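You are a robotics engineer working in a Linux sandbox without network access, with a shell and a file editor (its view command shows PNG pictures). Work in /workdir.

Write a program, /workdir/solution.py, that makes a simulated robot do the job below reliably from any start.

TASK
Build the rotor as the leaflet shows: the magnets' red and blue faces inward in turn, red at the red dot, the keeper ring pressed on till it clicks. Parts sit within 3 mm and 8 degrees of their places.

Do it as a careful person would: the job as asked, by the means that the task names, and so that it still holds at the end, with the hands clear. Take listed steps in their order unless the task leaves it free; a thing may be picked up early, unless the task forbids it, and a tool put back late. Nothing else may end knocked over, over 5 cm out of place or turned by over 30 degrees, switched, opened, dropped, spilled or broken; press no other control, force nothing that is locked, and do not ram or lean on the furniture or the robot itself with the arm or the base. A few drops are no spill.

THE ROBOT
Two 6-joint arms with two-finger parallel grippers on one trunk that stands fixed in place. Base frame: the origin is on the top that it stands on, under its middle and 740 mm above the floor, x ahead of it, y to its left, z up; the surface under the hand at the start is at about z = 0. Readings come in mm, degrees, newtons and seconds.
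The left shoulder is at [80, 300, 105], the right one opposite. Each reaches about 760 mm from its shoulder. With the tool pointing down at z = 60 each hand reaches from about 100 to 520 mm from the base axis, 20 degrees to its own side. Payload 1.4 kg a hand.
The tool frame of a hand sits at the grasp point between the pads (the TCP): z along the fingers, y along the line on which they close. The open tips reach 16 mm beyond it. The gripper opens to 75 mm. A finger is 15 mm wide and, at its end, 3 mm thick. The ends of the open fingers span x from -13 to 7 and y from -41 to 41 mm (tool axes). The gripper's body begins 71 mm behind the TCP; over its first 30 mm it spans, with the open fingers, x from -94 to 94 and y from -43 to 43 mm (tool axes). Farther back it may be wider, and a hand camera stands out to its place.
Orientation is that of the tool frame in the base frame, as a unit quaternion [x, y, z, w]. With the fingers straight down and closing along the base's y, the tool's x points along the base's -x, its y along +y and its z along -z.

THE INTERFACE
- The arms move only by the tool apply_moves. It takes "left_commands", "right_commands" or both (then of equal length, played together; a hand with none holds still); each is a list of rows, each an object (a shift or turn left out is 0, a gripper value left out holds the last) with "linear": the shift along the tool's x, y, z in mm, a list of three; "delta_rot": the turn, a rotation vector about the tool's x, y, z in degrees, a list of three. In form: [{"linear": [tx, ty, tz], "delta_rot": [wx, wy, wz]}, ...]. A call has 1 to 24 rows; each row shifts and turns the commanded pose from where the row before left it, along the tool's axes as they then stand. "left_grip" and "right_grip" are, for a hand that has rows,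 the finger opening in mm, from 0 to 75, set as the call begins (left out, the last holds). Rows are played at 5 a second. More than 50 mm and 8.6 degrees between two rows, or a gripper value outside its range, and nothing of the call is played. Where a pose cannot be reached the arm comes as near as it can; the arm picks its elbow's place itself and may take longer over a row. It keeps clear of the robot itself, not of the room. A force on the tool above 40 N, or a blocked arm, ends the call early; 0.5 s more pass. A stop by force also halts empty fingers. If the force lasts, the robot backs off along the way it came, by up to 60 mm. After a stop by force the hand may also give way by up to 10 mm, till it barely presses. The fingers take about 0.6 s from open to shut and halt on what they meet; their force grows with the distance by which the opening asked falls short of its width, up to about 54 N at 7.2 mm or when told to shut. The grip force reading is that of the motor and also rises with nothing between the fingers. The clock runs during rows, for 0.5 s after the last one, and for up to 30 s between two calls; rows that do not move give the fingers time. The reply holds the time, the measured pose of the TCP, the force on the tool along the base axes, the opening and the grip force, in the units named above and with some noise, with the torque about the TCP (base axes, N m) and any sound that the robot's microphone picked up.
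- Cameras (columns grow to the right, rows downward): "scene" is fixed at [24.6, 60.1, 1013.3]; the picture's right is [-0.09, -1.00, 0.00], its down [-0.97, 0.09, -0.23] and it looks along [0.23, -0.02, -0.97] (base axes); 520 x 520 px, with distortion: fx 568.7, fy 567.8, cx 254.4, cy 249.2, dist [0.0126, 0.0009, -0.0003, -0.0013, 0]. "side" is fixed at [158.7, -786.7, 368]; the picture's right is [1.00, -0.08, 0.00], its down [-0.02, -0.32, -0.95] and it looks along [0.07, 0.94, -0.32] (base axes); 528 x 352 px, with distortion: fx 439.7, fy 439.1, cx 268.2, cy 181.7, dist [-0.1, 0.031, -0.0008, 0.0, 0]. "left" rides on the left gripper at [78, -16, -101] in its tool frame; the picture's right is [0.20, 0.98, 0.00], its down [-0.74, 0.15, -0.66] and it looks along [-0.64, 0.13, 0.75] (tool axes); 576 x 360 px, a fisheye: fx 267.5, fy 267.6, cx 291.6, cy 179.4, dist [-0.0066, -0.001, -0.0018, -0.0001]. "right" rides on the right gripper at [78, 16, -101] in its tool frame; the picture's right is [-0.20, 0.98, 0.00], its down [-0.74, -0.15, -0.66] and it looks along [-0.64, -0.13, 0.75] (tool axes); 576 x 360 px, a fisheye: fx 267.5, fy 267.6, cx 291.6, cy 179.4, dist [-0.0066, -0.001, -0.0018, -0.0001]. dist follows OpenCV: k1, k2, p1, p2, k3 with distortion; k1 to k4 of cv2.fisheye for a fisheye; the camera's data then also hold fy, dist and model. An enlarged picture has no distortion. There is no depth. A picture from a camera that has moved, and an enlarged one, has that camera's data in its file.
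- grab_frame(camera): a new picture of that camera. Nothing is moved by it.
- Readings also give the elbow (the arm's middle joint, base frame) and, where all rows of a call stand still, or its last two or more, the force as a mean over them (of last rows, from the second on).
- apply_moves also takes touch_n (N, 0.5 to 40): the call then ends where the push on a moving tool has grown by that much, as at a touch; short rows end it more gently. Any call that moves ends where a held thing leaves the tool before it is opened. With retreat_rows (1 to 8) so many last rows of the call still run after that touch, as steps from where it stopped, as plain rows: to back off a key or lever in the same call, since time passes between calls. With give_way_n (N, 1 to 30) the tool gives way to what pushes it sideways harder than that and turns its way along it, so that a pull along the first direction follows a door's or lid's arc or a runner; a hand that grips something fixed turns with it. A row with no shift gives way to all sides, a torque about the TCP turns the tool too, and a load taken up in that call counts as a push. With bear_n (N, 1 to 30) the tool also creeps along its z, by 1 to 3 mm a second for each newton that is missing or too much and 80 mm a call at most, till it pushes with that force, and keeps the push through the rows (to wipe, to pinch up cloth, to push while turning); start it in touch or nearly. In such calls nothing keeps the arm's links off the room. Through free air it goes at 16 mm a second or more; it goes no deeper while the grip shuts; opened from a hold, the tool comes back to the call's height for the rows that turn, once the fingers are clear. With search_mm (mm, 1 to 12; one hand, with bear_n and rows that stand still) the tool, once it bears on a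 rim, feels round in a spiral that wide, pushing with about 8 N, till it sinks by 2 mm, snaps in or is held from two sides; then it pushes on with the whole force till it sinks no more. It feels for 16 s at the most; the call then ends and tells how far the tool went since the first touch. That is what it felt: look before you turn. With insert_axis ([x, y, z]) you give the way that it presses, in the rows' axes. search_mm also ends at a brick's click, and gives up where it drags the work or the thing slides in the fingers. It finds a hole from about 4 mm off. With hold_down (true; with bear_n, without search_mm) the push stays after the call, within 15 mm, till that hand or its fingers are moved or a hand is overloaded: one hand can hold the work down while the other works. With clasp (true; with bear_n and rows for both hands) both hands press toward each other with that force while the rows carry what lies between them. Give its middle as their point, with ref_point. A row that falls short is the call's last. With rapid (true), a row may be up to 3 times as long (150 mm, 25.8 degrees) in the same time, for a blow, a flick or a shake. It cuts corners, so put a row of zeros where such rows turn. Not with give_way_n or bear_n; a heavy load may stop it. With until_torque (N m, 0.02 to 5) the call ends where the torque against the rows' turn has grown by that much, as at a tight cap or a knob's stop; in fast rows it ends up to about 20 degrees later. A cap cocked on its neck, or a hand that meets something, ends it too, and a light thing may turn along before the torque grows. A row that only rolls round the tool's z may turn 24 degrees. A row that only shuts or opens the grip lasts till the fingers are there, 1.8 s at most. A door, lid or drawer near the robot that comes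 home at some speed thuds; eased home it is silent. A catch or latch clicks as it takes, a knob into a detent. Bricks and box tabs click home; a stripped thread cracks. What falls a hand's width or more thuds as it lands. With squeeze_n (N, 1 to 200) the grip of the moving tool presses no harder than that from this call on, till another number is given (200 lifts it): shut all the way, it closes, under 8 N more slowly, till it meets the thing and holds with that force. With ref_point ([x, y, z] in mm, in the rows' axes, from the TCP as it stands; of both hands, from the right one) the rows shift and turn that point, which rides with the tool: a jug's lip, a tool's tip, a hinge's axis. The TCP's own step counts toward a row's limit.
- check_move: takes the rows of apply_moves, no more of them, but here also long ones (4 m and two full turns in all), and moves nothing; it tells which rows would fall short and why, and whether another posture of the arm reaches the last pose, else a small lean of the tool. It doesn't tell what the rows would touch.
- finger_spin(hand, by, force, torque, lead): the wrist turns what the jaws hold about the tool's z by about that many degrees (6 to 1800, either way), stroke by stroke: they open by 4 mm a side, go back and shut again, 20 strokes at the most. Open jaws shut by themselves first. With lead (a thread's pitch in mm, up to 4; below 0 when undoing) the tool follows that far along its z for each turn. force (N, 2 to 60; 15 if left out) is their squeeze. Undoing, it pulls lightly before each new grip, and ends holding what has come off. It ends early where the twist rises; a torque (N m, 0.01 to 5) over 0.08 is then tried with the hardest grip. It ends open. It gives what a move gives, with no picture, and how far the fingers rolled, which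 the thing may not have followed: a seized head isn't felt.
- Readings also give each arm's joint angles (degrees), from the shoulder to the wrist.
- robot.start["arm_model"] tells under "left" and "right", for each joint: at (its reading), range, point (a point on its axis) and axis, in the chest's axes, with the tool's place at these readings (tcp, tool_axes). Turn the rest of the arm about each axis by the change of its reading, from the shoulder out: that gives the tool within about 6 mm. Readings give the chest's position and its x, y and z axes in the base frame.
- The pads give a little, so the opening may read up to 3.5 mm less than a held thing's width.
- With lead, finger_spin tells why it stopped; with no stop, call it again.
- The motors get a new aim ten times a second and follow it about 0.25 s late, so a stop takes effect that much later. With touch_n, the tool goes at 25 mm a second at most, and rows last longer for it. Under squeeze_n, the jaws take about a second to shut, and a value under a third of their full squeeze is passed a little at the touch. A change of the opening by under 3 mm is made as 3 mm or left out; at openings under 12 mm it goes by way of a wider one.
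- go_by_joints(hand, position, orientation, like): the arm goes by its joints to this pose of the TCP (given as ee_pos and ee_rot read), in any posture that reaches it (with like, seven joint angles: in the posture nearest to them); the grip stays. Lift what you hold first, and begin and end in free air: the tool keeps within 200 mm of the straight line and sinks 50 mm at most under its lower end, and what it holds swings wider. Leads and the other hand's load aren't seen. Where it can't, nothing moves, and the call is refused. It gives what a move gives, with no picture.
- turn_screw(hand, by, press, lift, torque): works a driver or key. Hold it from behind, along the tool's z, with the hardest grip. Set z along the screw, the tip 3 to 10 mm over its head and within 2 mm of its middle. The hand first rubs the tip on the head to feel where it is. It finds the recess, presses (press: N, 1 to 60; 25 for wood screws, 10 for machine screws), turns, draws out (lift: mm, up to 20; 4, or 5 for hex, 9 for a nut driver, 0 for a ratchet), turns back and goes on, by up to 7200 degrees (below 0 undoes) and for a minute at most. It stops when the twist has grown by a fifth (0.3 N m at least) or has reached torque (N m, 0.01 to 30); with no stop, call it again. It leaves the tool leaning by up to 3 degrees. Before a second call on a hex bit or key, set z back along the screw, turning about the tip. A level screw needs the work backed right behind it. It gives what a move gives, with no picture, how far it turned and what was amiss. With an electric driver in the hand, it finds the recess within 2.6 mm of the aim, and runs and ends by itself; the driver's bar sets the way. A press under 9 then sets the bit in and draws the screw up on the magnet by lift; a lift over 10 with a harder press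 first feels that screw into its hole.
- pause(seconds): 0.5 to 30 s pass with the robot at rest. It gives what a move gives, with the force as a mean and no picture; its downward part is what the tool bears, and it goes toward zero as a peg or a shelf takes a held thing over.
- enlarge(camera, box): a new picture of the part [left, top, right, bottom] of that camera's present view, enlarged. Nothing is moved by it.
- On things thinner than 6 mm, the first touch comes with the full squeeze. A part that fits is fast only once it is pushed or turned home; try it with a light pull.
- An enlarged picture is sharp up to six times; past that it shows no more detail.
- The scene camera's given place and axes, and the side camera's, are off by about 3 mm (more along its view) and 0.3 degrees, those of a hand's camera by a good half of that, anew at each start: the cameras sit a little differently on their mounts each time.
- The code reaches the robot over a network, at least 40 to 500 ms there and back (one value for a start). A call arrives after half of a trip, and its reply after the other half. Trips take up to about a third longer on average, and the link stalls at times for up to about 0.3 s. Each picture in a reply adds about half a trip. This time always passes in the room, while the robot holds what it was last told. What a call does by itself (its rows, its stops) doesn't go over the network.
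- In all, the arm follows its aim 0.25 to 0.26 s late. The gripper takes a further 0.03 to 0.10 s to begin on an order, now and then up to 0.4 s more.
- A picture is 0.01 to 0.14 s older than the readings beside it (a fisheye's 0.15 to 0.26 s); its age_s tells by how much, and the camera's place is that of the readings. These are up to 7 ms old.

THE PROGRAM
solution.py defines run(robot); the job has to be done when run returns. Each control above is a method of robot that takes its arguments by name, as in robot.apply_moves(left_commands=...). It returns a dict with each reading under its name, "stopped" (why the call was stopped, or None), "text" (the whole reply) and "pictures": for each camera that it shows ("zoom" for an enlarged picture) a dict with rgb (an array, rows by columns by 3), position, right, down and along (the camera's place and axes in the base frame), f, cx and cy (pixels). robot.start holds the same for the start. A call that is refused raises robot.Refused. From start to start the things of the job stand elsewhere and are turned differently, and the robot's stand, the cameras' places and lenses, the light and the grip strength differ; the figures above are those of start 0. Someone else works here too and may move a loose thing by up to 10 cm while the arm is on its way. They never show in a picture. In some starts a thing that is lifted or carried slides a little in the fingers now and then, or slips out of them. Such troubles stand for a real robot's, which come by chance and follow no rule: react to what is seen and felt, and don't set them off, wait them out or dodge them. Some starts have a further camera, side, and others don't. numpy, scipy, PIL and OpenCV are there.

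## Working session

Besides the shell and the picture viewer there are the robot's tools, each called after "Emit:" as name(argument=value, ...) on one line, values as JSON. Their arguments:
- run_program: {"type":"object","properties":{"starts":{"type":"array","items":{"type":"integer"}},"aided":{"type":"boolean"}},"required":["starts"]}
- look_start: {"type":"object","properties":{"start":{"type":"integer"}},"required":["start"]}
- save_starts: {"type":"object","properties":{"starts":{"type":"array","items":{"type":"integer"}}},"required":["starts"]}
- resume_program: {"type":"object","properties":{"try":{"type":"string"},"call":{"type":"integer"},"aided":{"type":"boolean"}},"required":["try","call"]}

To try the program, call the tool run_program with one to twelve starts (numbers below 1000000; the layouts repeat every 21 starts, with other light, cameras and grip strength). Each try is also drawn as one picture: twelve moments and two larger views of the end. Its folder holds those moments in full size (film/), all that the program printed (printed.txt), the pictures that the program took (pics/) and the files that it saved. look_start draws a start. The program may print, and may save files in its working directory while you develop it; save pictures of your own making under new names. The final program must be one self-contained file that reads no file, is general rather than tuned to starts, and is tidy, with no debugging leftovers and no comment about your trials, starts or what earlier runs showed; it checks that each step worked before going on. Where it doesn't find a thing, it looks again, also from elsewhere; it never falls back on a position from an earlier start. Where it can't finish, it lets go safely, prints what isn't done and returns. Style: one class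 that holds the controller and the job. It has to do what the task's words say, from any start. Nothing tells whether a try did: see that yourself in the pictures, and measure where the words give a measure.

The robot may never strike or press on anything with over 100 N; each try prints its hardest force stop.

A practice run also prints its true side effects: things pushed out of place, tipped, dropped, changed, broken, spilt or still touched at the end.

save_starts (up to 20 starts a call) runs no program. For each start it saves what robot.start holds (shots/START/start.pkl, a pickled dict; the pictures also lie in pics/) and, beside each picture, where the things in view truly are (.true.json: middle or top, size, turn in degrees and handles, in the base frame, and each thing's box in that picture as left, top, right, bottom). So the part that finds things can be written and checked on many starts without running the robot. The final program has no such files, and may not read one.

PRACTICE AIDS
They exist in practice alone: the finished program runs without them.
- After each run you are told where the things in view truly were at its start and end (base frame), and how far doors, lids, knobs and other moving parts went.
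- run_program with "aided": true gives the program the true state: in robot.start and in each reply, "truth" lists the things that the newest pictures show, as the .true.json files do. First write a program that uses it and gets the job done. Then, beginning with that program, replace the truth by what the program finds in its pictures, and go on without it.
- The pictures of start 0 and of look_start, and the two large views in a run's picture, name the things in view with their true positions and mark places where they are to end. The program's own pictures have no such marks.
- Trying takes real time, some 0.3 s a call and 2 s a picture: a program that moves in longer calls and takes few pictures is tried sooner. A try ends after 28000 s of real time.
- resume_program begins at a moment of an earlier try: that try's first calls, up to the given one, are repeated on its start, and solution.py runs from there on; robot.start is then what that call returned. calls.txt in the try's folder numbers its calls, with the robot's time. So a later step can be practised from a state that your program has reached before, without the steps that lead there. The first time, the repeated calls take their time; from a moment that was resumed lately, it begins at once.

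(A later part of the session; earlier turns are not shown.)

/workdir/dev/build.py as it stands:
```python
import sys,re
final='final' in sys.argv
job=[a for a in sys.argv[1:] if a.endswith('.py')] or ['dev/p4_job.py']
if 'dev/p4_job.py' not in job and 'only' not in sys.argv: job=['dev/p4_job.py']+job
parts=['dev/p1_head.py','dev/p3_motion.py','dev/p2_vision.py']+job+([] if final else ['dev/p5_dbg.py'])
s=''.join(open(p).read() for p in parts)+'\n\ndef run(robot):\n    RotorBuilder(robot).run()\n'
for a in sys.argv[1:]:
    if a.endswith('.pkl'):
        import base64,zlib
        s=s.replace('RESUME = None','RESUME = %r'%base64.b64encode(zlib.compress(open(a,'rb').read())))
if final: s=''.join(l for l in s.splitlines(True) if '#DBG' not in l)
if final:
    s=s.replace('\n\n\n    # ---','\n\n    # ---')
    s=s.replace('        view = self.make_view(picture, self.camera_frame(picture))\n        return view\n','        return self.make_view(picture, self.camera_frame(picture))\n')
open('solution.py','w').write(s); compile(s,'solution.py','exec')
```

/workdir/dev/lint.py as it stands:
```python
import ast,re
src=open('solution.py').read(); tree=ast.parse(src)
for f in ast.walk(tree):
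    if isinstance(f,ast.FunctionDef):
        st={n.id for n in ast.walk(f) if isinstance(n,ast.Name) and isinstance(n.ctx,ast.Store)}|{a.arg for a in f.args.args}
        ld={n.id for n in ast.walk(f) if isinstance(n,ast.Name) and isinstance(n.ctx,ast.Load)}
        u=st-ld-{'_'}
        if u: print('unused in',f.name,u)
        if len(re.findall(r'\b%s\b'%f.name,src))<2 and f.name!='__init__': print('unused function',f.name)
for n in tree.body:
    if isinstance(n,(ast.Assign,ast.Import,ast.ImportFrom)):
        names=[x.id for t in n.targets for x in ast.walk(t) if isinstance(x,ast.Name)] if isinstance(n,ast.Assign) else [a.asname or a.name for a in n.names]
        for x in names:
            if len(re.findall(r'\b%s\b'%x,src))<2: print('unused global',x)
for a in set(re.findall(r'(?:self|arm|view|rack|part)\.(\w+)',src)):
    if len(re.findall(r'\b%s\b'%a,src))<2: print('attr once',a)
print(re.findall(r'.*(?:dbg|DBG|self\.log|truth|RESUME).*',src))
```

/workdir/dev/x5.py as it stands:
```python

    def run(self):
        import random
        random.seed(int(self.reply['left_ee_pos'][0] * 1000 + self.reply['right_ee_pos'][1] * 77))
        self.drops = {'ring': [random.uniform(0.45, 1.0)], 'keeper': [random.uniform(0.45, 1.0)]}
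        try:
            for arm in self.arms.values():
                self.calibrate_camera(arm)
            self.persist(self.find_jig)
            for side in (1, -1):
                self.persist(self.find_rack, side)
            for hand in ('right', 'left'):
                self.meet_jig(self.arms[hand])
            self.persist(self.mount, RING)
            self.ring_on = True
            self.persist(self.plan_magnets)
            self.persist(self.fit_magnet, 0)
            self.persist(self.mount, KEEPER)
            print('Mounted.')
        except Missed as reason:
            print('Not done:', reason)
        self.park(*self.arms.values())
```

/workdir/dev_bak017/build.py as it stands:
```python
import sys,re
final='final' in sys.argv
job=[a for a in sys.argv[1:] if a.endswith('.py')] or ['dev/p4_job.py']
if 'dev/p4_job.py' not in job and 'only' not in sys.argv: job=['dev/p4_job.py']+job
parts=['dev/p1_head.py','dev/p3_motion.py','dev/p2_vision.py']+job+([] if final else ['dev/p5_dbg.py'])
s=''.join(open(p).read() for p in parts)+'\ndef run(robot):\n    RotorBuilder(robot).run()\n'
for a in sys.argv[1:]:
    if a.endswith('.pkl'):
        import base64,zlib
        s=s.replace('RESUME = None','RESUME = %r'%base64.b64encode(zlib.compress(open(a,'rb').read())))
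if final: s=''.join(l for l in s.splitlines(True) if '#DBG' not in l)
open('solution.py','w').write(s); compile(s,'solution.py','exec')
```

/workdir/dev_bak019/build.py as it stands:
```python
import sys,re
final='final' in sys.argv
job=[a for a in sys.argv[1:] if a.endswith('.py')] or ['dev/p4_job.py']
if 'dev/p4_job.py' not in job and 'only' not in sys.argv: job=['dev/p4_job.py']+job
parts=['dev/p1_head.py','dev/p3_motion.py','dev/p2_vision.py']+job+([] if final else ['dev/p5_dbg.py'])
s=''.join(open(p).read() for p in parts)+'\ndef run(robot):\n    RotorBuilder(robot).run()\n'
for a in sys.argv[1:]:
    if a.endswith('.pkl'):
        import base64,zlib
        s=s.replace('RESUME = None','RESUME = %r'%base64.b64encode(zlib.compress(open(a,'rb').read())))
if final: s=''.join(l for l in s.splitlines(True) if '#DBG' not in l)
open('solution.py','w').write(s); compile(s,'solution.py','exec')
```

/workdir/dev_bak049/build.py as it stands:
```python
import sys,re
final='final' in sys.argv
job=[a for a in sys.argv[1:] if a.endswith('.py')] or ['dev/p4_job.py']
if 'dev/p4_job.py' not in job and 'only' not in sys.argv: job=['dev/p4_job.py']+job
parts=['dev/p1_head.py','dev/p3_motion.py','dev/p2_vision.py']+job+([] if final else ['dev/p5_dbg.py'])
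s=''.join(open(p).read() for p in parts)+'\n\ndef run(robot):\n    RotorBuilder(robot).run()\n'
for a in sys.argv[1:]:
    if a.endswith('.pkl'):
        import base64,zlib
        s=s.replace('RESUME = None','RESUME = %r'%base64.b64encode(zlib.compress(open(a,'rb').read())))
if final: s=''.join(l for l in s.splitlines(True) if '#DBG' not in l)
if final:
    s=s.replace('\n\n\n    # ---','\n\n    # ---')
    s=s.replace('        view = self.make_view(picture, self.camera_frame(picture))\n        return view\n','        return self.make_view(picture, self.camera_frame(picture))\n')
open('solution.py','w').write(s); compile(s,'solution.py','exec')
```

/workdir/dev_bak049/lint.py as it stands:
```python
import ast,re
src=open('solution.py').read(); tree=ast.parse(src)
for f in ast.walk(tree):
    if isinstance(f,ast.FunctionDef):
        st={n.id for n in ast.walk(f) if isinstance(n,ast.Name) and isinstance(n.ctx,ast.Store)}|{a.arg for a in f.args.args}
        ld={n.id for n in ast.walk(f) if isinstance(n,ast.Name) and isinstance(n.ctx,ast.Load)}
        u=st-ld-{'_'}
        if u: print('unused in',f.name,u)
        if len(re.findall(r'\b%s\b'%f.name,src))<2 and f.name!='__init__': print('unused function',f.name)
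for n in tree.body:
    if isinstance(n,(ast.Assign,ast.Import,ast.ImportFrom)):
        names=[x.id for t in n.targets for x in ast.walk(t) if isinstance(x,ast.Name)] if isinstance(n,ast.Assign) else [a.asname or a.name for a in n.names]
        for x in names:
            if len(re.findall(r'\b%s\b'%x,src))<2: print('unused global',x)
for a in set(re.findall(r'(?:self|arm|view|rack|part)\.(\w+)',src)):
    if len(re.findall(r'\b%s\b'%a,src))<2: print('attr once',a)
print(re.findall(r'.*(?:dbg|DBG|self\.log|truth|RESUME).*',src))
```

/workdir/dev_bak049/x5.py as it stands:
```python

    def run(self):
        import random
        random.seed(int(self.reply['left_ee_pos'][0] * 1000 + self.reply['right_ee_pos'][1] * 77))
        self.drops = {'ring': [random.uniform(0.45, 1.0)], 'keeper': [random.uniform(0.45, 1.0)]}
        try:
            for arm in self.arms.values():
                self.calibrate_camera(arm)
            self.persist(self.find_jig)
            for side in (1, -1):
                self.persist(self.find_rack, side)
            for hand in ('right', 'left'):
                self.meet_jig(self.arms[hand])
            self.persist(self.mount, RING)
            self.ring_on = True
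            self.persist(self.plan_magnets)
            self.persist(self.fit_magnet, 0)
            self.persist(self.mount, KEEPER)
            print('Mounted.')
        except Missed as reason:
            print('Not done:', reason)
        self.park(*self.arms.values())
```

```bash
cd /workdir && grep "CHECK\|MISSED\|STRAY\|out of reach\|pocket\|TRUTH" runs/052_start52/log.txt | cut -c1-230; python3 dev/build.py dev/x5.py
```

```text
[  178 p2] pocket 0.29 0.26 0.24 0.06
[  185 p4] pocket 0.00 0.00 0.00 0.00
[  188 p6] pocket 0.00 0.00 0.00 0.00
[  212 p15]    TRUTH stray rotor m [205.0, 254.0, 6.0] yaw 69.00 tilt 100 [0.0, 12.0]
[  212 p15] CHECK left hand would fall short: row 3, 4, 5 (row 3: the arm would meet the robot's body; short by 2.0 mm and 10.0 degrees; no clear posture reaches the last pose from here; it does with the tool turned by [-11.0, 27.
[  212 p15] CHECK left hand would fall short: row 5 (row 5: the arm would meet the robot's body; short by 54.0 mm and 1.0 degrees; no clear posture reaches the last pose from here; it does with the tool turned by [-6.0, 14.0, 0.0]
[  212 p15] CHECK left hand would fall short: row 3, 4, 5 (row 3: the arm would meet the robot's body; short by 1.0 mm and 4.0 degrees; no clear posture reaches the last pose from here; it does with the tool turned by [-12.0, 27.0
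[  212 p15] CHECK left hand would fall short: row 3, 4, 5 (row 3: the arm would meet the robot's body; short by 4.0 mm and 12.0 degrees; no clear posture reaches the last pose from here; it does with the tool turned by [11.0, 28.0
[  212 p15] CHECK left hand would fall short: row 5 (row 5: the arm would meet the robot's body; short by 59.0 mm and 1.0 degrees; no clear posture reaches the last pose from here; it does with the tool turned by [6.0, 14.0, 1.0] 
[  212 p15] CHECK left hand would fall short: row 5 (row 5: the arm would meet the robot's body; short by 30.0 mm and 0.0 degrees; no clear posture reaches the last pose from here; it does with the tool turned by [-6.0, 14.0, 2.0]
[  212 p15] CHECK left hand would fall short: row 3, 4, 5 (row 3: the arm would meet the robot's body; short by 2.0 mm and 7.0 degrees; no clear posture reaches the last pose from here; it does with the tool turned by [-12.0, 27.0
[  212 p15] CHECK left hand would fall short: row 3, 4, 5 (row 3: the arm would meet the robot's body; short by 5.0 mm and 14.0 degrees; no clear posture reaches the last pose from here; it does with the tool turned by [11.0, 28.0
[  212 p15] CHECK every row is in reach
[  212 p15] STRAY at [213.1 252.3   6.7] [100.    0.1  -0.1] w 30.00 tool [209.2 242.    3.5] -110.32 14.00 put [372.8 324.5  -0.7] -0.00 14.00
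[  230 p17] MISSED the fingers did not close on the part
[  242 p19] pocket 0.24 0.26 0.06 0.06
[  249 p21] pocket 0.00 0.00 0.00 0.00
[  252 p23] pocket 0.00 0.00 0.00 0.00
[  261 p28]    TRUTH stray rotor m [196.0, 267.0, 3.0] yaw 69.00 tilt 90 [0.0, 5.0]
[  261 p28] CHECK left hand would fall short: row 2, 3, 4 (row 2: the arm would meet the robot's body; short by 5.0 mm and 12.0 degrees; no clear posture reaches the last pose from here)
[  261 p28] CHECK left hand would fall short: row 2, 3 (row 2: the arm would meet the robot's body; short by 6.0 mm and 7.0 degrees; no clear posture reaches the last pose from here; it does with the tool turned by [-11.0, 28.0, -
[  261 p28] CHECK left hand would fall short: row 3 (row 3: the arm would meet the robot's body; short by 72.0 mm and 0.0 degrees; no clear posture reaches the last pose from here; it does with the tool turned by [-11.0, 28.0, 1.0
[  261 p28] CHECK left hand would fall short: row 3 (row 3: the arm would meet the robot's body; short by 76.0 mm and 0.0 degrees; no clear posture reaches the last pose from here; it does with the tool turned by [-11.0, 28.0, 1.0
[  261 p28] CHECK left hand would fall short: row 2, 3 (row 2: the arm would meet the robot's body; short by 4.0 mm and 6.0 degrees; no clear posture reaches the last pose from here; it does with the tool turned by [-11.0, 28.0, -
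[  261 p28] CHECK left hand would fall short: row 2, 3, 4 (row 2: the arm would meet the robot's body; short by 9.0 mm and 13.0 degrees; no clear posture reaches the last pose from here)
[  261 p28] CHECK left hand would fall short: row 2, 3 (row 2: the arm would meet the robot's body; short by 10.0 mm and 8.0 degrees; no clear posture reaches the last pose from here; it does with the tool turned by [-11.0, 28.0, 
[  261 p28] CHECK every row is in reach
[  261 p28] STRAY at [203.8 265.5   2.8] [100.   0.  -0.] w 30.00 tool [199.8 255.2   0.5] 68.97 21.00 put [350.8 324.5   0.2] 0.00 21.00
[  320 p33]    TRUTH stray rotor m [350.0, 315.0, 3.0] yaw 0.00 tilt 90 [0.0, 5.0]
[  320 p33] CHECK every row is in reach
[  320 p33] STRAY at [355.7 319.7   2.5] [100.   0.  -0.] w 24.00 tool [355.7 311.7   1.4] -90.23 38.00 put [398.6 289.3  20. ] 45.00 52.00
[  333 p34] MISSED the fingers did not close on the part
[  346 p36] pocket 0.32 0.24 0.24 0.06
[  353 p38] pocket 0.00 0.00 0.00 0.00
[  356 p40] pocket 0.00 0.00 0.00 0.00
[  364 p44]    TRUTH stray rotor m [319.0, 238.0, 3.0] yaw -2.00 tilt 90 [0.0, 5.0]
[  364 p44] CHECK every row is in reach
[  364 p44] STRAY at [327.1 239.3   2.5] [100.   0.  -0.] w 24.00 tool [327.4 247.3   1.4] 88.11 38.00 put [398.6 289.3  20. ] 45.00 52.00
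[  419 p48]    TRUTH stray rotor m [390.0, 298.0, 15.0] yaw -46.00 tilt 0 [0.0, 30.0]
[  419 p48] STRAY at [396.5 303.2  15. ] [ -0.  -0. 100.] w 5.00 tool [396.5 303.2  23.5] -45.42 0.00 put
[  453 p60] pocket 0.88 0.85 0.74 0.62
```

Emit:
run_program(starts=[22,26,30,37,41,55], aided=true)

```text
start 22: the program ran to its end; ended at 266 s after 155 calls; force stops 0; side effects: none; picture: runs/053_start22/film.png
truly, at the start (base frame, mm): steel rotor ring middle [383.0, 314.0, 15.0], turned -47.0 degrees; rotor magnet middle [235.0, 385.0, 20.0], turned -90.0 degrees; rotor magnet middle [235.0, 345.0, 20.0], turned -90.0 degrees; rotor magnet middle [235.0, 305.0, 20.0], turned 90.0 degrees; rotor magnet middle [235.0, 265.0, 20.0], turned -90.0 degrees; rotor magnet middle [235.0, 225.0, 20.0], turned 90.0 degrees; rotor magnet middle [235.0, -65.0, 20.0], turned 90.0 degrees; rotor magnet middle [235.0, -105.0, 20.0], turned 90.0 degrees; rotor magnet middle [235.0, -145.0, 20.0], turned -90.0 degrees; rotor magnet middle [235.0, -185.0, 20.0], turned 90.0 degrees; rotor magnet middle [235.0, -225.0, 20.0], turned -90.0 degrees; keeper ring middle [368.0, -128.0, 6.0], turned 34.0 degrees; leaflet middle [586.0, -23.0, 133.0], turned -84.0 degrees
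truly, at the end (base frame, mm): steel rotor ring middle [320.0, 80.0, 25.0], turned -46.0 degrees; rotor magnet middle [235.0, 385.0, 20.0], turned -90.0 degrees; rotor magnet middle [235.0, 345.0, 20.0], turned -90.0 degrees; rotor magnet middle [235.0, 305.0, 20.0], turned 90.0 degrees; rotor magnet middle [235.0, 265.0, 20.0], turned -90.0 degrees; rotor magnet middle [368.0, 80.0, 25.0], turned -90.0 degrees; rotor magnet middle [235.0, -65.0, 20.0], turned 90.0 degrees; rotor magnet middle [235.0, -105.0, 20.0], turned 90.0 degrees; rotor magnet middle [235.0, -145.0, 20.0], turned -90.0 degrees; rotor magnet middle [235.0, -185.0, 20.0], turned 90.0 degrees; rotor magnet middle [235.0, -225.0, 20.0], turned -90.0 degrees; keeper ring middle [320.0, 80.0, 41.0], turned 63.0 degrees; long axle middle [235.0, -915.0, 101.0], turned -90.0 degrees
Mounted.

start 26: the program ran to its end; ended at 225 s after 145 calls; force stops 0; side effects: none; picture: runs/053_start26/film.png
truly, at the start (base frame, mm): steel rotor ring middle [391.0, 259.0, 15.0], turned -54.0 degrees; rotor magnet middle [235.0, 335.0, 20.0], turned -90.0 degrees; rotor magnet middle [235.0, 295.0, 20.0], turned -90.0 degrees; rotor magnet middle [235.0, 255.0, 20.0], turned 90.0 degrees; rotor magnet middle [235.0, 215.0, 20.0], turned -90.0 degrees; rotor magnet middle [235.0, 175.0, 20.0], turned 90.0 degrees; rotor magnet middle [235.0, -115.0, 20.0], turned 90.0 degrees; rotor magnet middle [235.0, -155.0, 20.0], turned 90.0 degrees; rotor magnet middle [235.0, -195.0, 20.0], turned -90.0 degrees; rotor magnet middle [235.0, -235.0, 20.0], turned 90.0 degrees; rotor magnet middle [235.0, -275.0, 20.0], turned -90.0 degrees; keeper ring middle [345.0, -175.0, 6.0],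 turned -110.0 degrees; leaflet middle [617.0, -69.0, 133.0], turned -94.0 degrees
truly, at the end (base frame, mm): steel rotor ring middle [320.0, 30.0, 25.0], turned -68.0 degrees; rotor magnet middle [235.0, 335.0, 20.0], turned -90.0 degrees; rotor magnet middle [235.0, 295.0, 20.0], turned -90.0 degrees; rotor magnet middle [235.0, 255.0, 20.0], turned 90.0 degrees; rotor magnet middle [235.0, 215.0, 20.0], turned -90.0 degrees; rotor magnet middle [235.0, 175.0, 20.0], turned 90.0 degrees; rotor magnet middle [235.0, -115.0, 20.0], turned 90.0 degrees; rotor magnet middle [235.0, -155.0, 20.0], turned 90.0 degrees; rotor magnet middle [235.0, -195.0, 20.0], turned -90.0 degrees; rotor magnet middle [367.0, 30.0, 25.0], turned -91.0 degrees; rotor magnet middle [235.0, -275.0, 20.0], turned -90.0 degrees; keeper ring middle [320.0, 31.0, 41.0], turned 167.0 degrees
Mounted.

start 30: the program ran to its end; ended at 223 s after 143 calls; force stops 0; side effects: none; picture: runs/053_start30/film.png
truly, at the start (base frame, mm): steel rotor ring middle [366.0, 214.0, 15.0], turned 46.0 degrees; rotor magnet middle [235.0, 335.0, 20.0], turned -90.0 degrees; rotor magnet middle [235.0, 295.0, 20.0], turned -90.0 degrees; rotor magnet middle [235.0, 255.0, 20.0], turned 90.0 degrees; rotor magnet middle [235.0, 215.0, 20.0], turned -90.0 degrees; rotor magnet middle [235.0, 175.0, 20.0], turned 90.0 degrees; rotor magnet middle [235.0, -115.0, 20.0], turned 90.0 degrees; rotor magnet middle [235.0, -155.0, 20.0], turned 90.0 degrees; rotor magnet middle [235.0, -195.0, 20.0], turned -90.0 degrees; rotor magnet middle [235.0, -235.0, 20.0], turned 90.0 degrees; rotor magnet middle [235.0, -275.0, 20.0], turned -90.0 degrees; keeper ring middle [405.0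, -187.0, 6.0], turned -60.0 degrees; leaflet middle [615.0, -102.0, 133.0], turned -91.0 degrees
truly, at the end (base frame, mm): steel rotor ring middle [320.0, 30.0, 25.0], turned 49.0 degrees; rotor magnet middle [235.0, 335.0, 20.0], turned -90.0 degrees; rotor magnet middle [235.0, 295.0, 20.0], turned -90.0 degrees; rotor magnet middle [235.0, 255.0, 20.0], turned 90.0 degrees; rotor magnet middle [367.0, 30.0, 25.0], turned -90.0 degrees; rotor magnet middle [235.0, 175.0, 20.0], turned 90.0 degrees; rotor magnet middle [235.0, -115.0, 20.0], turned 90.0 degrees; rotor magnet middle [235.0, -155.0, 20.0], turned 90.0 degrees; rotor magnet middle [235.0, -195.0, 20.0], turned -90.0 degrees; rotor magnet middle [235.0, -235.0, 20.0], turned 90.0 degrees; rotor magnet middle [235.0, -275.0, 20.0], turned -90.0 degrees; keeper ring middle [320.0, 30.0, 41.0], turned -115.0 degrees; long axle middle [235.0, -965.0, 101.0], turned -90.0 degrees
Mounted.

start 37: the program ran to its end; ended at 270 s after 137 calls; force stops 0; side effects: none; picture: runs/053_start37/film.png
truly, at the start (base frame, mm): steel rotor ring middle [379.0, 251.0, 15.0], turned -97.0 degrees; rotor magnet middle [235.0, 335.0, 20.0], turned -90.0 degrees; rotor magnet middle [235.0, 295.0, 20.0], turned -90.0 degrees; rotor magnet middle [235.0, 255.0, 20.0], turned 90.0 degrees; rotor magnet middle [235.0, 215.0, 20.0], turned -90.0 degrees; rotor magnet middle [235.0, 175.0, 20.0], turned 90.0 degrees; rotor magnet middle [235.0, -115.0, 20.0], turned 90.0 degrees; rotor magnet middle [235.0, -155.0, 20.0], turned 90.0 degrees; rotor magnet middle [235.0, -195.0, 20.0], turned -90.0 degrees; rotor magnet middle [235.0, -235.0, 20.0], turned 90.0 degrees; rotor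 magnet middle [235.0, -275.0, 20.0], turned -90.0 degrees; keeper ring middle [350.0, -258.0, 6.0], turned 123.0 degrees; leaflet middle [618.0, -4.0, 133.0], turned -102.0 degrees
truly, at the end (base frame, mm): steel rotor ring middle [320.0, 30.0, 25.0], turned -62.0 degrees; rotor magnet middle [235.0, 335.0, 20.0], turned -90.0 degrees; rotor magnet middle [235.0, 295.0, 20.0], turned -90.0 degrees; rotor magnet middle [235.0, 255.0, 20.0], turned 90.0 degrees; rotor magnet middle [235.0, 215.0, 20.0], turned -90.0 degrees; rotor magnet middle [235.0, 175.0, 20.0], turned 90.0 degrees; rotor magnet middle [235.0, -115.0, 20.0], turned 90.0 degrees; rotor magnet middle [235.0, -155.0, 20.0], turned 90.0 degrees; rotor magnet middle [235.0, -195.0, 20.0], turned -90.0 degrees; rotor magnet middle [367.0, 30.0, 25.0], turned -90.0 degrees; rotor magnet middle [235.0, -275.0, 20.0], turned -90.0 degrees; keeper ring middle [320.0, 30.0, 41.0], turned 95.0 degrees
Mounted.

start 41: the program ran to its end; ended at 253 s after 145 calls; force stops 0; side effects: none; picture: runs/053_start41/film.png
truly, at the start (base frame, mm): steel rotor ring middle [423.0, 237.0, 15.0], turned -161.0 degrees; rotor magnet middle [235.0, 335.0, 20.0], turned -90.0 degrees; rotor magnet middle [235.0, 295.0, 20.0], turned -90.0 degrees; rotor magnet middle [235.0, 255.0, 20.0], turned 90.0 degrees; rotor magnet middle [235.0, 215.0, 20.0], turned -90.0 degrees; rotor magnet middle [235.0, 175.0, 20.0], turned 90.0 degrees; rotor magnet middle [235.0, -115.0, 20.0], turned 90.0 degrees; rotor magnet middle [235.0, -155.0, 20.0], turned 90.0 degrees; rotor magnet middle [235.0, -195.0, 20.0], turned -90.0 degrees; rotor magnet middle [235.0, -235.0, 20.0], turned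 90.0 degrees; rotor magnet middle [235.0, -275.0, 20.0], turned -90.0 degrees; keeper ring middle [400.0, -209.0, 6.0], turned 75.0 degrees; leaflet middle [652.0, 43.0, 133.0], turned -95.0 degrees
truly, at the end (base frame, mm): steel rotor ring middle [320.0, 30.0, 25.0], turned -158.0 degrees; rotor magnet middle [235.0, 335.0, 20.0], turned -90.0 degrees; rotor magnet middle [235.0, 295.0, 20.0], turned -90.0 degrees; rotor magnet middle [235.0, 255.0, 20.0], turned 90.0 degrees; rotor magnet middle [367.0, 30.0, 25.0], turned -90.0 degrees; rotor magnet middle [235.0, 175.0, 20.0], turned 90.0 degrees; rotor magnet middle [235.0, -115.0, 20.0], turned 90.0 degrees; rotor magnet middle [235.0, -155.0, 20.0], turned 90.0 degrees; rotor magnet middle [235.0, -195.0, 20.0], turned -90.0 degrees; rotor magnet middle [235.0, -235.0, 20.0], turned 90.0 degrees; rotor magnet middle [235.0, -275.0, 20.0], turned -90.0 degrees; keeper ring middle [320.0, 31.0, 41.0], turned 24.0 degrees
Mounted.

start 55: the program ran to its end; ended at 217 s after 149 calls; force stops 0; side effects: none; picture: runs/053_start55/film.png
truly, at the start (base frame, mm): steel rotor ring middle [412.0, 272.0, 15.0], turned 107.0 degrees; rotor magnet middle [235.0, 335.0, 20.0], turned -90.0 degrees; rotor magnet middle [235.0, 295.0, 20.0], turned -90.0 degrees; rotor magnet middle [235.0, 255.0, 20.0], turned 90.0 degrees; rotor magnet middle [235.0, 215.0, 20.0], turned -90.0 degrees; rotor magnet middle [235.0, 175.0, 20.0], turned 90.0 degrees; rotor magnet middle [235.0, -115.0, 20.0], turned 90.0 degrees; rotor magnet middle [235.0, -155.0, 20.0], turned 90.0 degrees; rotor magnet middle [235.0, -195.0, 20.0], turned -90.0 degrees; rotor magnet middle [235.0, -235.0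, 20.0], turned 90.0 degrees; rotor magnet middle [235.0, -275.0, 20.0], turned -90.0 degrees; keeper ring middle [406.0, -172.0, 6.0], turned 68.0 degrees; leaflet middle [620.0, -57.0, 133.0], turned -93.0 degrees
truly, at the end (base frame, mm): steel rotor ring middle [320.0, 30.0, 25.0], turned 107.0 degrees; rotor magnet middle [235.0, 335.0, 20.0], turned -90.0 degrees; rotor magnet middle [235.0, 295.0, 20.0], turned -90.0 degrees; rotor magnet middle [235.0, 255.0, 20.0], turned 90.0 degrees; rotor magnet middle [367.0, 30.0, 25.0], turned -90.0 degrees; rotor magnet middle [235.0, 175.0, 20.0], turned 90.0 degrees; rotor magnet middle [235.0, -115.0, 20.0], turned 90.0 degrees; rotor magnet middle [235.0, -155.0, 20.0], turned 90.0 degrees; rotor magnet middle [235.0, -195.0, 20.0], turned -90.0 degrees; rotor magnet middle [235.0, -235.0, 20.0], turned 90.0 degrees; rotor magnet middle [235.0, -275.0, 20.0], turned -90.0 degrees; keeper ring middle [320.0, 30.0, 41.0], turned 15.0 degrees; long axle middle [235.0, -965.0, 101.0], turned -90.0 degrees
Mounted.
```

```bash
cd /workdir && awk '/\[  3(1[5-9]|2|3)/' runs/052_start52/log.txt | cut -c1-220 | grep -v "\] fit "; echo; awk '/\[  3(6[4-9]|7|8)/' runs/052_start52/log.txt | cut -c1-220 | grep -v "\] fit "
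```

```text
[  315 p30]   mv l 9 tip [351.2 321.4  73.4] tilt [ -1.6 -21.3] yaw 0.5 w 44.70 F [0.5, 1.0, -1.8] 
[  318 p30]   mv l 12 tip [249.7 523.2 132.9] tilt [ 0.5 -0.3] yaw 44.8 w 44.70 F [-1.8, -2.3, -1.7] 
[  318 p31] stray 0.94 [355.8 312.5   0. ]
[  320 p31]   mv l 9 tip [355.5 312.4  73.2] tilt [-0.4 -0.4] yaw 2.4 w 74.60 F [-2.7, -0.3, -0.5] 
[  320 p32] seek 0.98 [355.7 319.7   2.8] [99.9  3.8 -0.7] 0.98 [355.7 319.7   2.9] [99.9  3.8  0.1]
[  320 p32] register [ 0.   0.  -0.3] [0. 0. 0.]
[  320 p33]    TRUTH stray rotor m [350.0, 315.0, 3.0] yaw 0.00 tilt 90 [0.0, 5.0]
[  320 p33] CHECK every row is in reach
[  320 p33] STRAY at [355.7 319.7   2.5] [100.   0.  -0.] w 24.00 tool [355.7 311.7   1.4] -90.23 38.00 put [398.6 289.3  20. ] 45.00 52.00
[  327 p33]   mv l 23 tip [355.9 312.5  74.4] tilt [37.9 -0. ] yaw -90.1 w 34.60 F [2.2, -0.9, 0.5] 
[  329 p33]   mv l 7 tip [355.1 312.2  20.1] tilt [37.8 -0.3] yaw -90.0 w 34.60 F [-0.7, 0.0, 1.1] 
[  329 p33] try l 0 [-0.6  0.5 -0.2] bias [ 0.2  0.4 -0.5  0.   0.2  0. ] fr [2.5 5.7 4.5 3.7 6.1 3.5]
[  329 p34] seek 0.00 [326.4 313.6   2.5] [100.   -0.5   0. ]
[  331 p34]   mv l 6 tip [355.2 312.2   5. ] tilt [38.3 -0.3] yaw -90.0 w 34.60 F [-0.3, -1.1, 3.6] 
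[  333 p34]   mv l 6 tip [351.8 313.7   4.6] tilt [38.6  0.6] yaw -90.7 w 0.00 F [-0.6, 1.4, 3.0] 
[  333 p34] MISSED the fingers did not close on the part
[  333 p34] STATE missed 138
[  335 p34]   mv l 4 tip [355.7 313.1   5.2] tilt [38.9 -0.3] yaw -90.3 w 12.00 F [0.3, -1.3, 7.9] 
[  337 p34]   mv l 9 tip [356.7 313.3  73.3] tilt [38.8 -0.3] yaw -90.2 w 12.00 F [0.3, 1.2, -0.7] 

[  364 p42]   mv l 12 tip [324.5 233.3  71.4] tilt [-0.6 -0.1] yaw -13.9 w 74.90 F [-1.7, 1.5, -0.1] 
[  364 p43] seek 1.00 [327.1 239.3   3.6] [99.9  3.4 -0.4] 1.00 [327.1 239.3   3.6] [99.9  3.4 -0.8]
[  364 p43] register [-0. -0. -1.] [0. 0. 0.]
[  364 p44]    TRUTH stray rotor m [319.0, 238.0, 3.0] yaw -2.00 tilt 90 [0.0, 5.0]
[  364 p44] CHECK every row is in reach
[  364 p44] STRAY at [327.1 239.3   2.5] [100.   0.  -0.] w 24.00 tool [327.4 247.3   1.4] 88.11 38.00 put [398.6 289.3  20. ] 45.00 52.00
[  371 p44]   mv l 24 tip [326.4 248.8  74.6] tilt [-37.8   1.7] yaw 88.3 w 35.10 F [2.1, 1.6, 0.3] 
[  373 p44]   mv l 7 tip [327.2 248.1  19.2] tilt [-38.    1.7] yaw 88.2 w 35.10 F [0.3, 0.3, 0.8] 
[  373 p44] try l 0 [-0.   0.9 -1.2] bias [ 0.2  0.2 -0.4 -0.1  0.2  0.1] fr [2.7 4.5 5.3 4.4 6.4 4.2]
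[  373 p45] seek 0.86 [322.6 242.9  -0.5] [99.8 -6.   0.4]
[  373 p45] register [ 4.5 -3.6  3. ] [ 0. -0. -0.]
[  374 p45]   mv l 2 tip [326.5 248.1  17.8] tilt [-37.9   1.4] yaw 88.4 w 35.10 F [1.1, 0.9, 0.3] 
[  374 p45] try l 0 [-0.8  0.8 -2.6] bias [ 0.3  0.1 -0.4 -0.   0.1  0.2] fr [2.4 5.3 5.  3.9 6.2 4.1]
[  375 p45]   mv l 2 tip [328.6 247.   19.7] tilt [-38.    1.3] yaw 88.1 w 35.10 F [-0.6, 0.9, -1.5] 
[  375 p45] try l 1 [ 1.3 -0.3 -0.7] bias [ 0.2 -0.  -0.4  0.   0.1  0.1] fr [2.1 6.  4.5 4.1 6.1 4. ]
[  376 p45]   mv l 2 tip [325.5 247.3  20.8] tilt [-38.1   1.3] yaw 88.0 w 35.10 F [-1.0, -1.2, 0.0] 
[  376 p45] try l 2 [-1.9  0.1  0.4] bias [ 0.3  0.1 -0.5  0.   0.1  0.2] fr [1.8 5.5 3.8 4.  6.1 3.5]
[  377 p45]   mv l 2 tip [326.6 246.5  20.3] tilt [-38.    1.4] yaw 87.8 w 35.10 F [-1.6, -0.9, -0.2] 
[  377 p45] try l 3 [-0.7 -0.8 -0.1] bias [ 0.3  0.1 -0.5  0.   0.1  0.3] fr [1.6 5.5 4.  4.1 6.1 3.9]
[  379 p45]   mv l 6 tip [328.5 248.5   4.7] tilt [-38.    1.2] yaw 88.3 w 35.10 F [-0.6, 0.2, 5.2] 
[  381 p45]   mv l 6 tip [328.6 248.3   4.7] tilt [-38.1   1.3] yaw 88.8 w 22.60 F [0.8, -0.9, 5.3] 
[  384 p45]   mv l 12 tip [330.2 249.   73.5] tilt [-38.1   1.3] yaw 88.9 w 22.60 F [0.3, 0.0, -0.9] 
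```

```bash
cd /workdir && ls runs/052_start52/fit_03[2-4]* && python3 -c "
import cv2,numpy as np
a=[cv2.resize(cv2.imread('runs/052_start52/'+f),(600,600)) for f in ('fit_032_0.jpg','fit_034_0.jpg')]
cv2.imwrite('dev/m.png',np.hstack(a))"; cat runs/052_start52/printed.txt
```

```text
runs/052_start52/fit_032_0.jpg
runs/052_start52/fit_032_1.jpg
runs/052_start52/fit_032_2.jpg
runs/052_start52/fit_032_3.jpg
runs/052_start52/fit_032_4.jpg
runs/052_start52/fit_032_5.jpg
runs/052_start52/fit_034_0.jpg
Fitted. 2
```

View /workdir/dev/m.png

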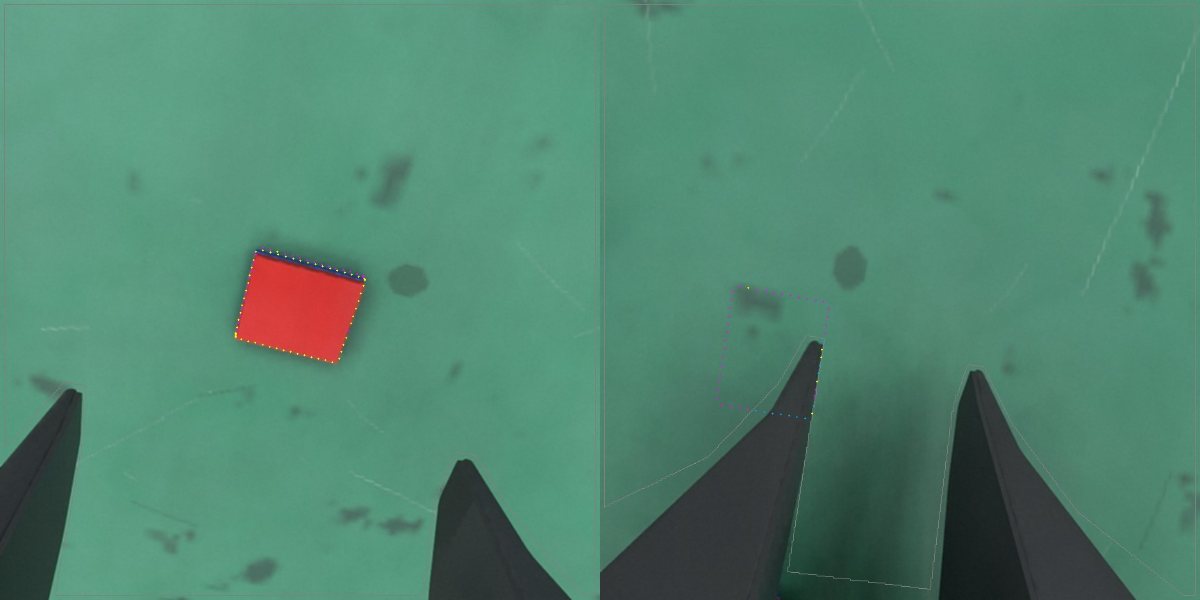

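```bash
cd /workdir && python3 dev/build.py final && python3 dev/lint.py; awk 'length>120' solution.py; grep -n "DBG\|dbg\|self.log\|pickle\|truth" solution.py; wc -l solution.py; cp solution.py final_054.py; md5sum solution.py; cat dev/check.py
```

```text
[]
1428 solution.py
7ca0ef35ac96678750fc34c6dd4dfb67  solution.py
import sys,glob,json,cv2,numpy as np,os
sys.path.insert(0,'dev')
from t_ring import *
from mont import mont
ims=[];lab=[]
for d in sorted(glob.glob('runs/%s_*'%sys.argv[1])):
    f=sorted(glob.glob(d+'/pics/*_scene.png')); v=view(f[1])
    J=B.match(v,B.template('jig'),(350,0),300,range(0,360,10),3.0)[1]
    u,w=B.pixels(v,J[None,:3,3]+[0,0,30])[0].astype(int)
    ims.append(cv2.imread(f[-1])[w-45:w+45,u-45:u+45]); lab.append(d.split('start')[1])
    print(lab[-1],'scene',len(f),'joints',open(d+'/calls.txt').read().count('go_by_joints'),end=' | ')
mont(ims,'dev/m.png',4,3.2,lab)
```

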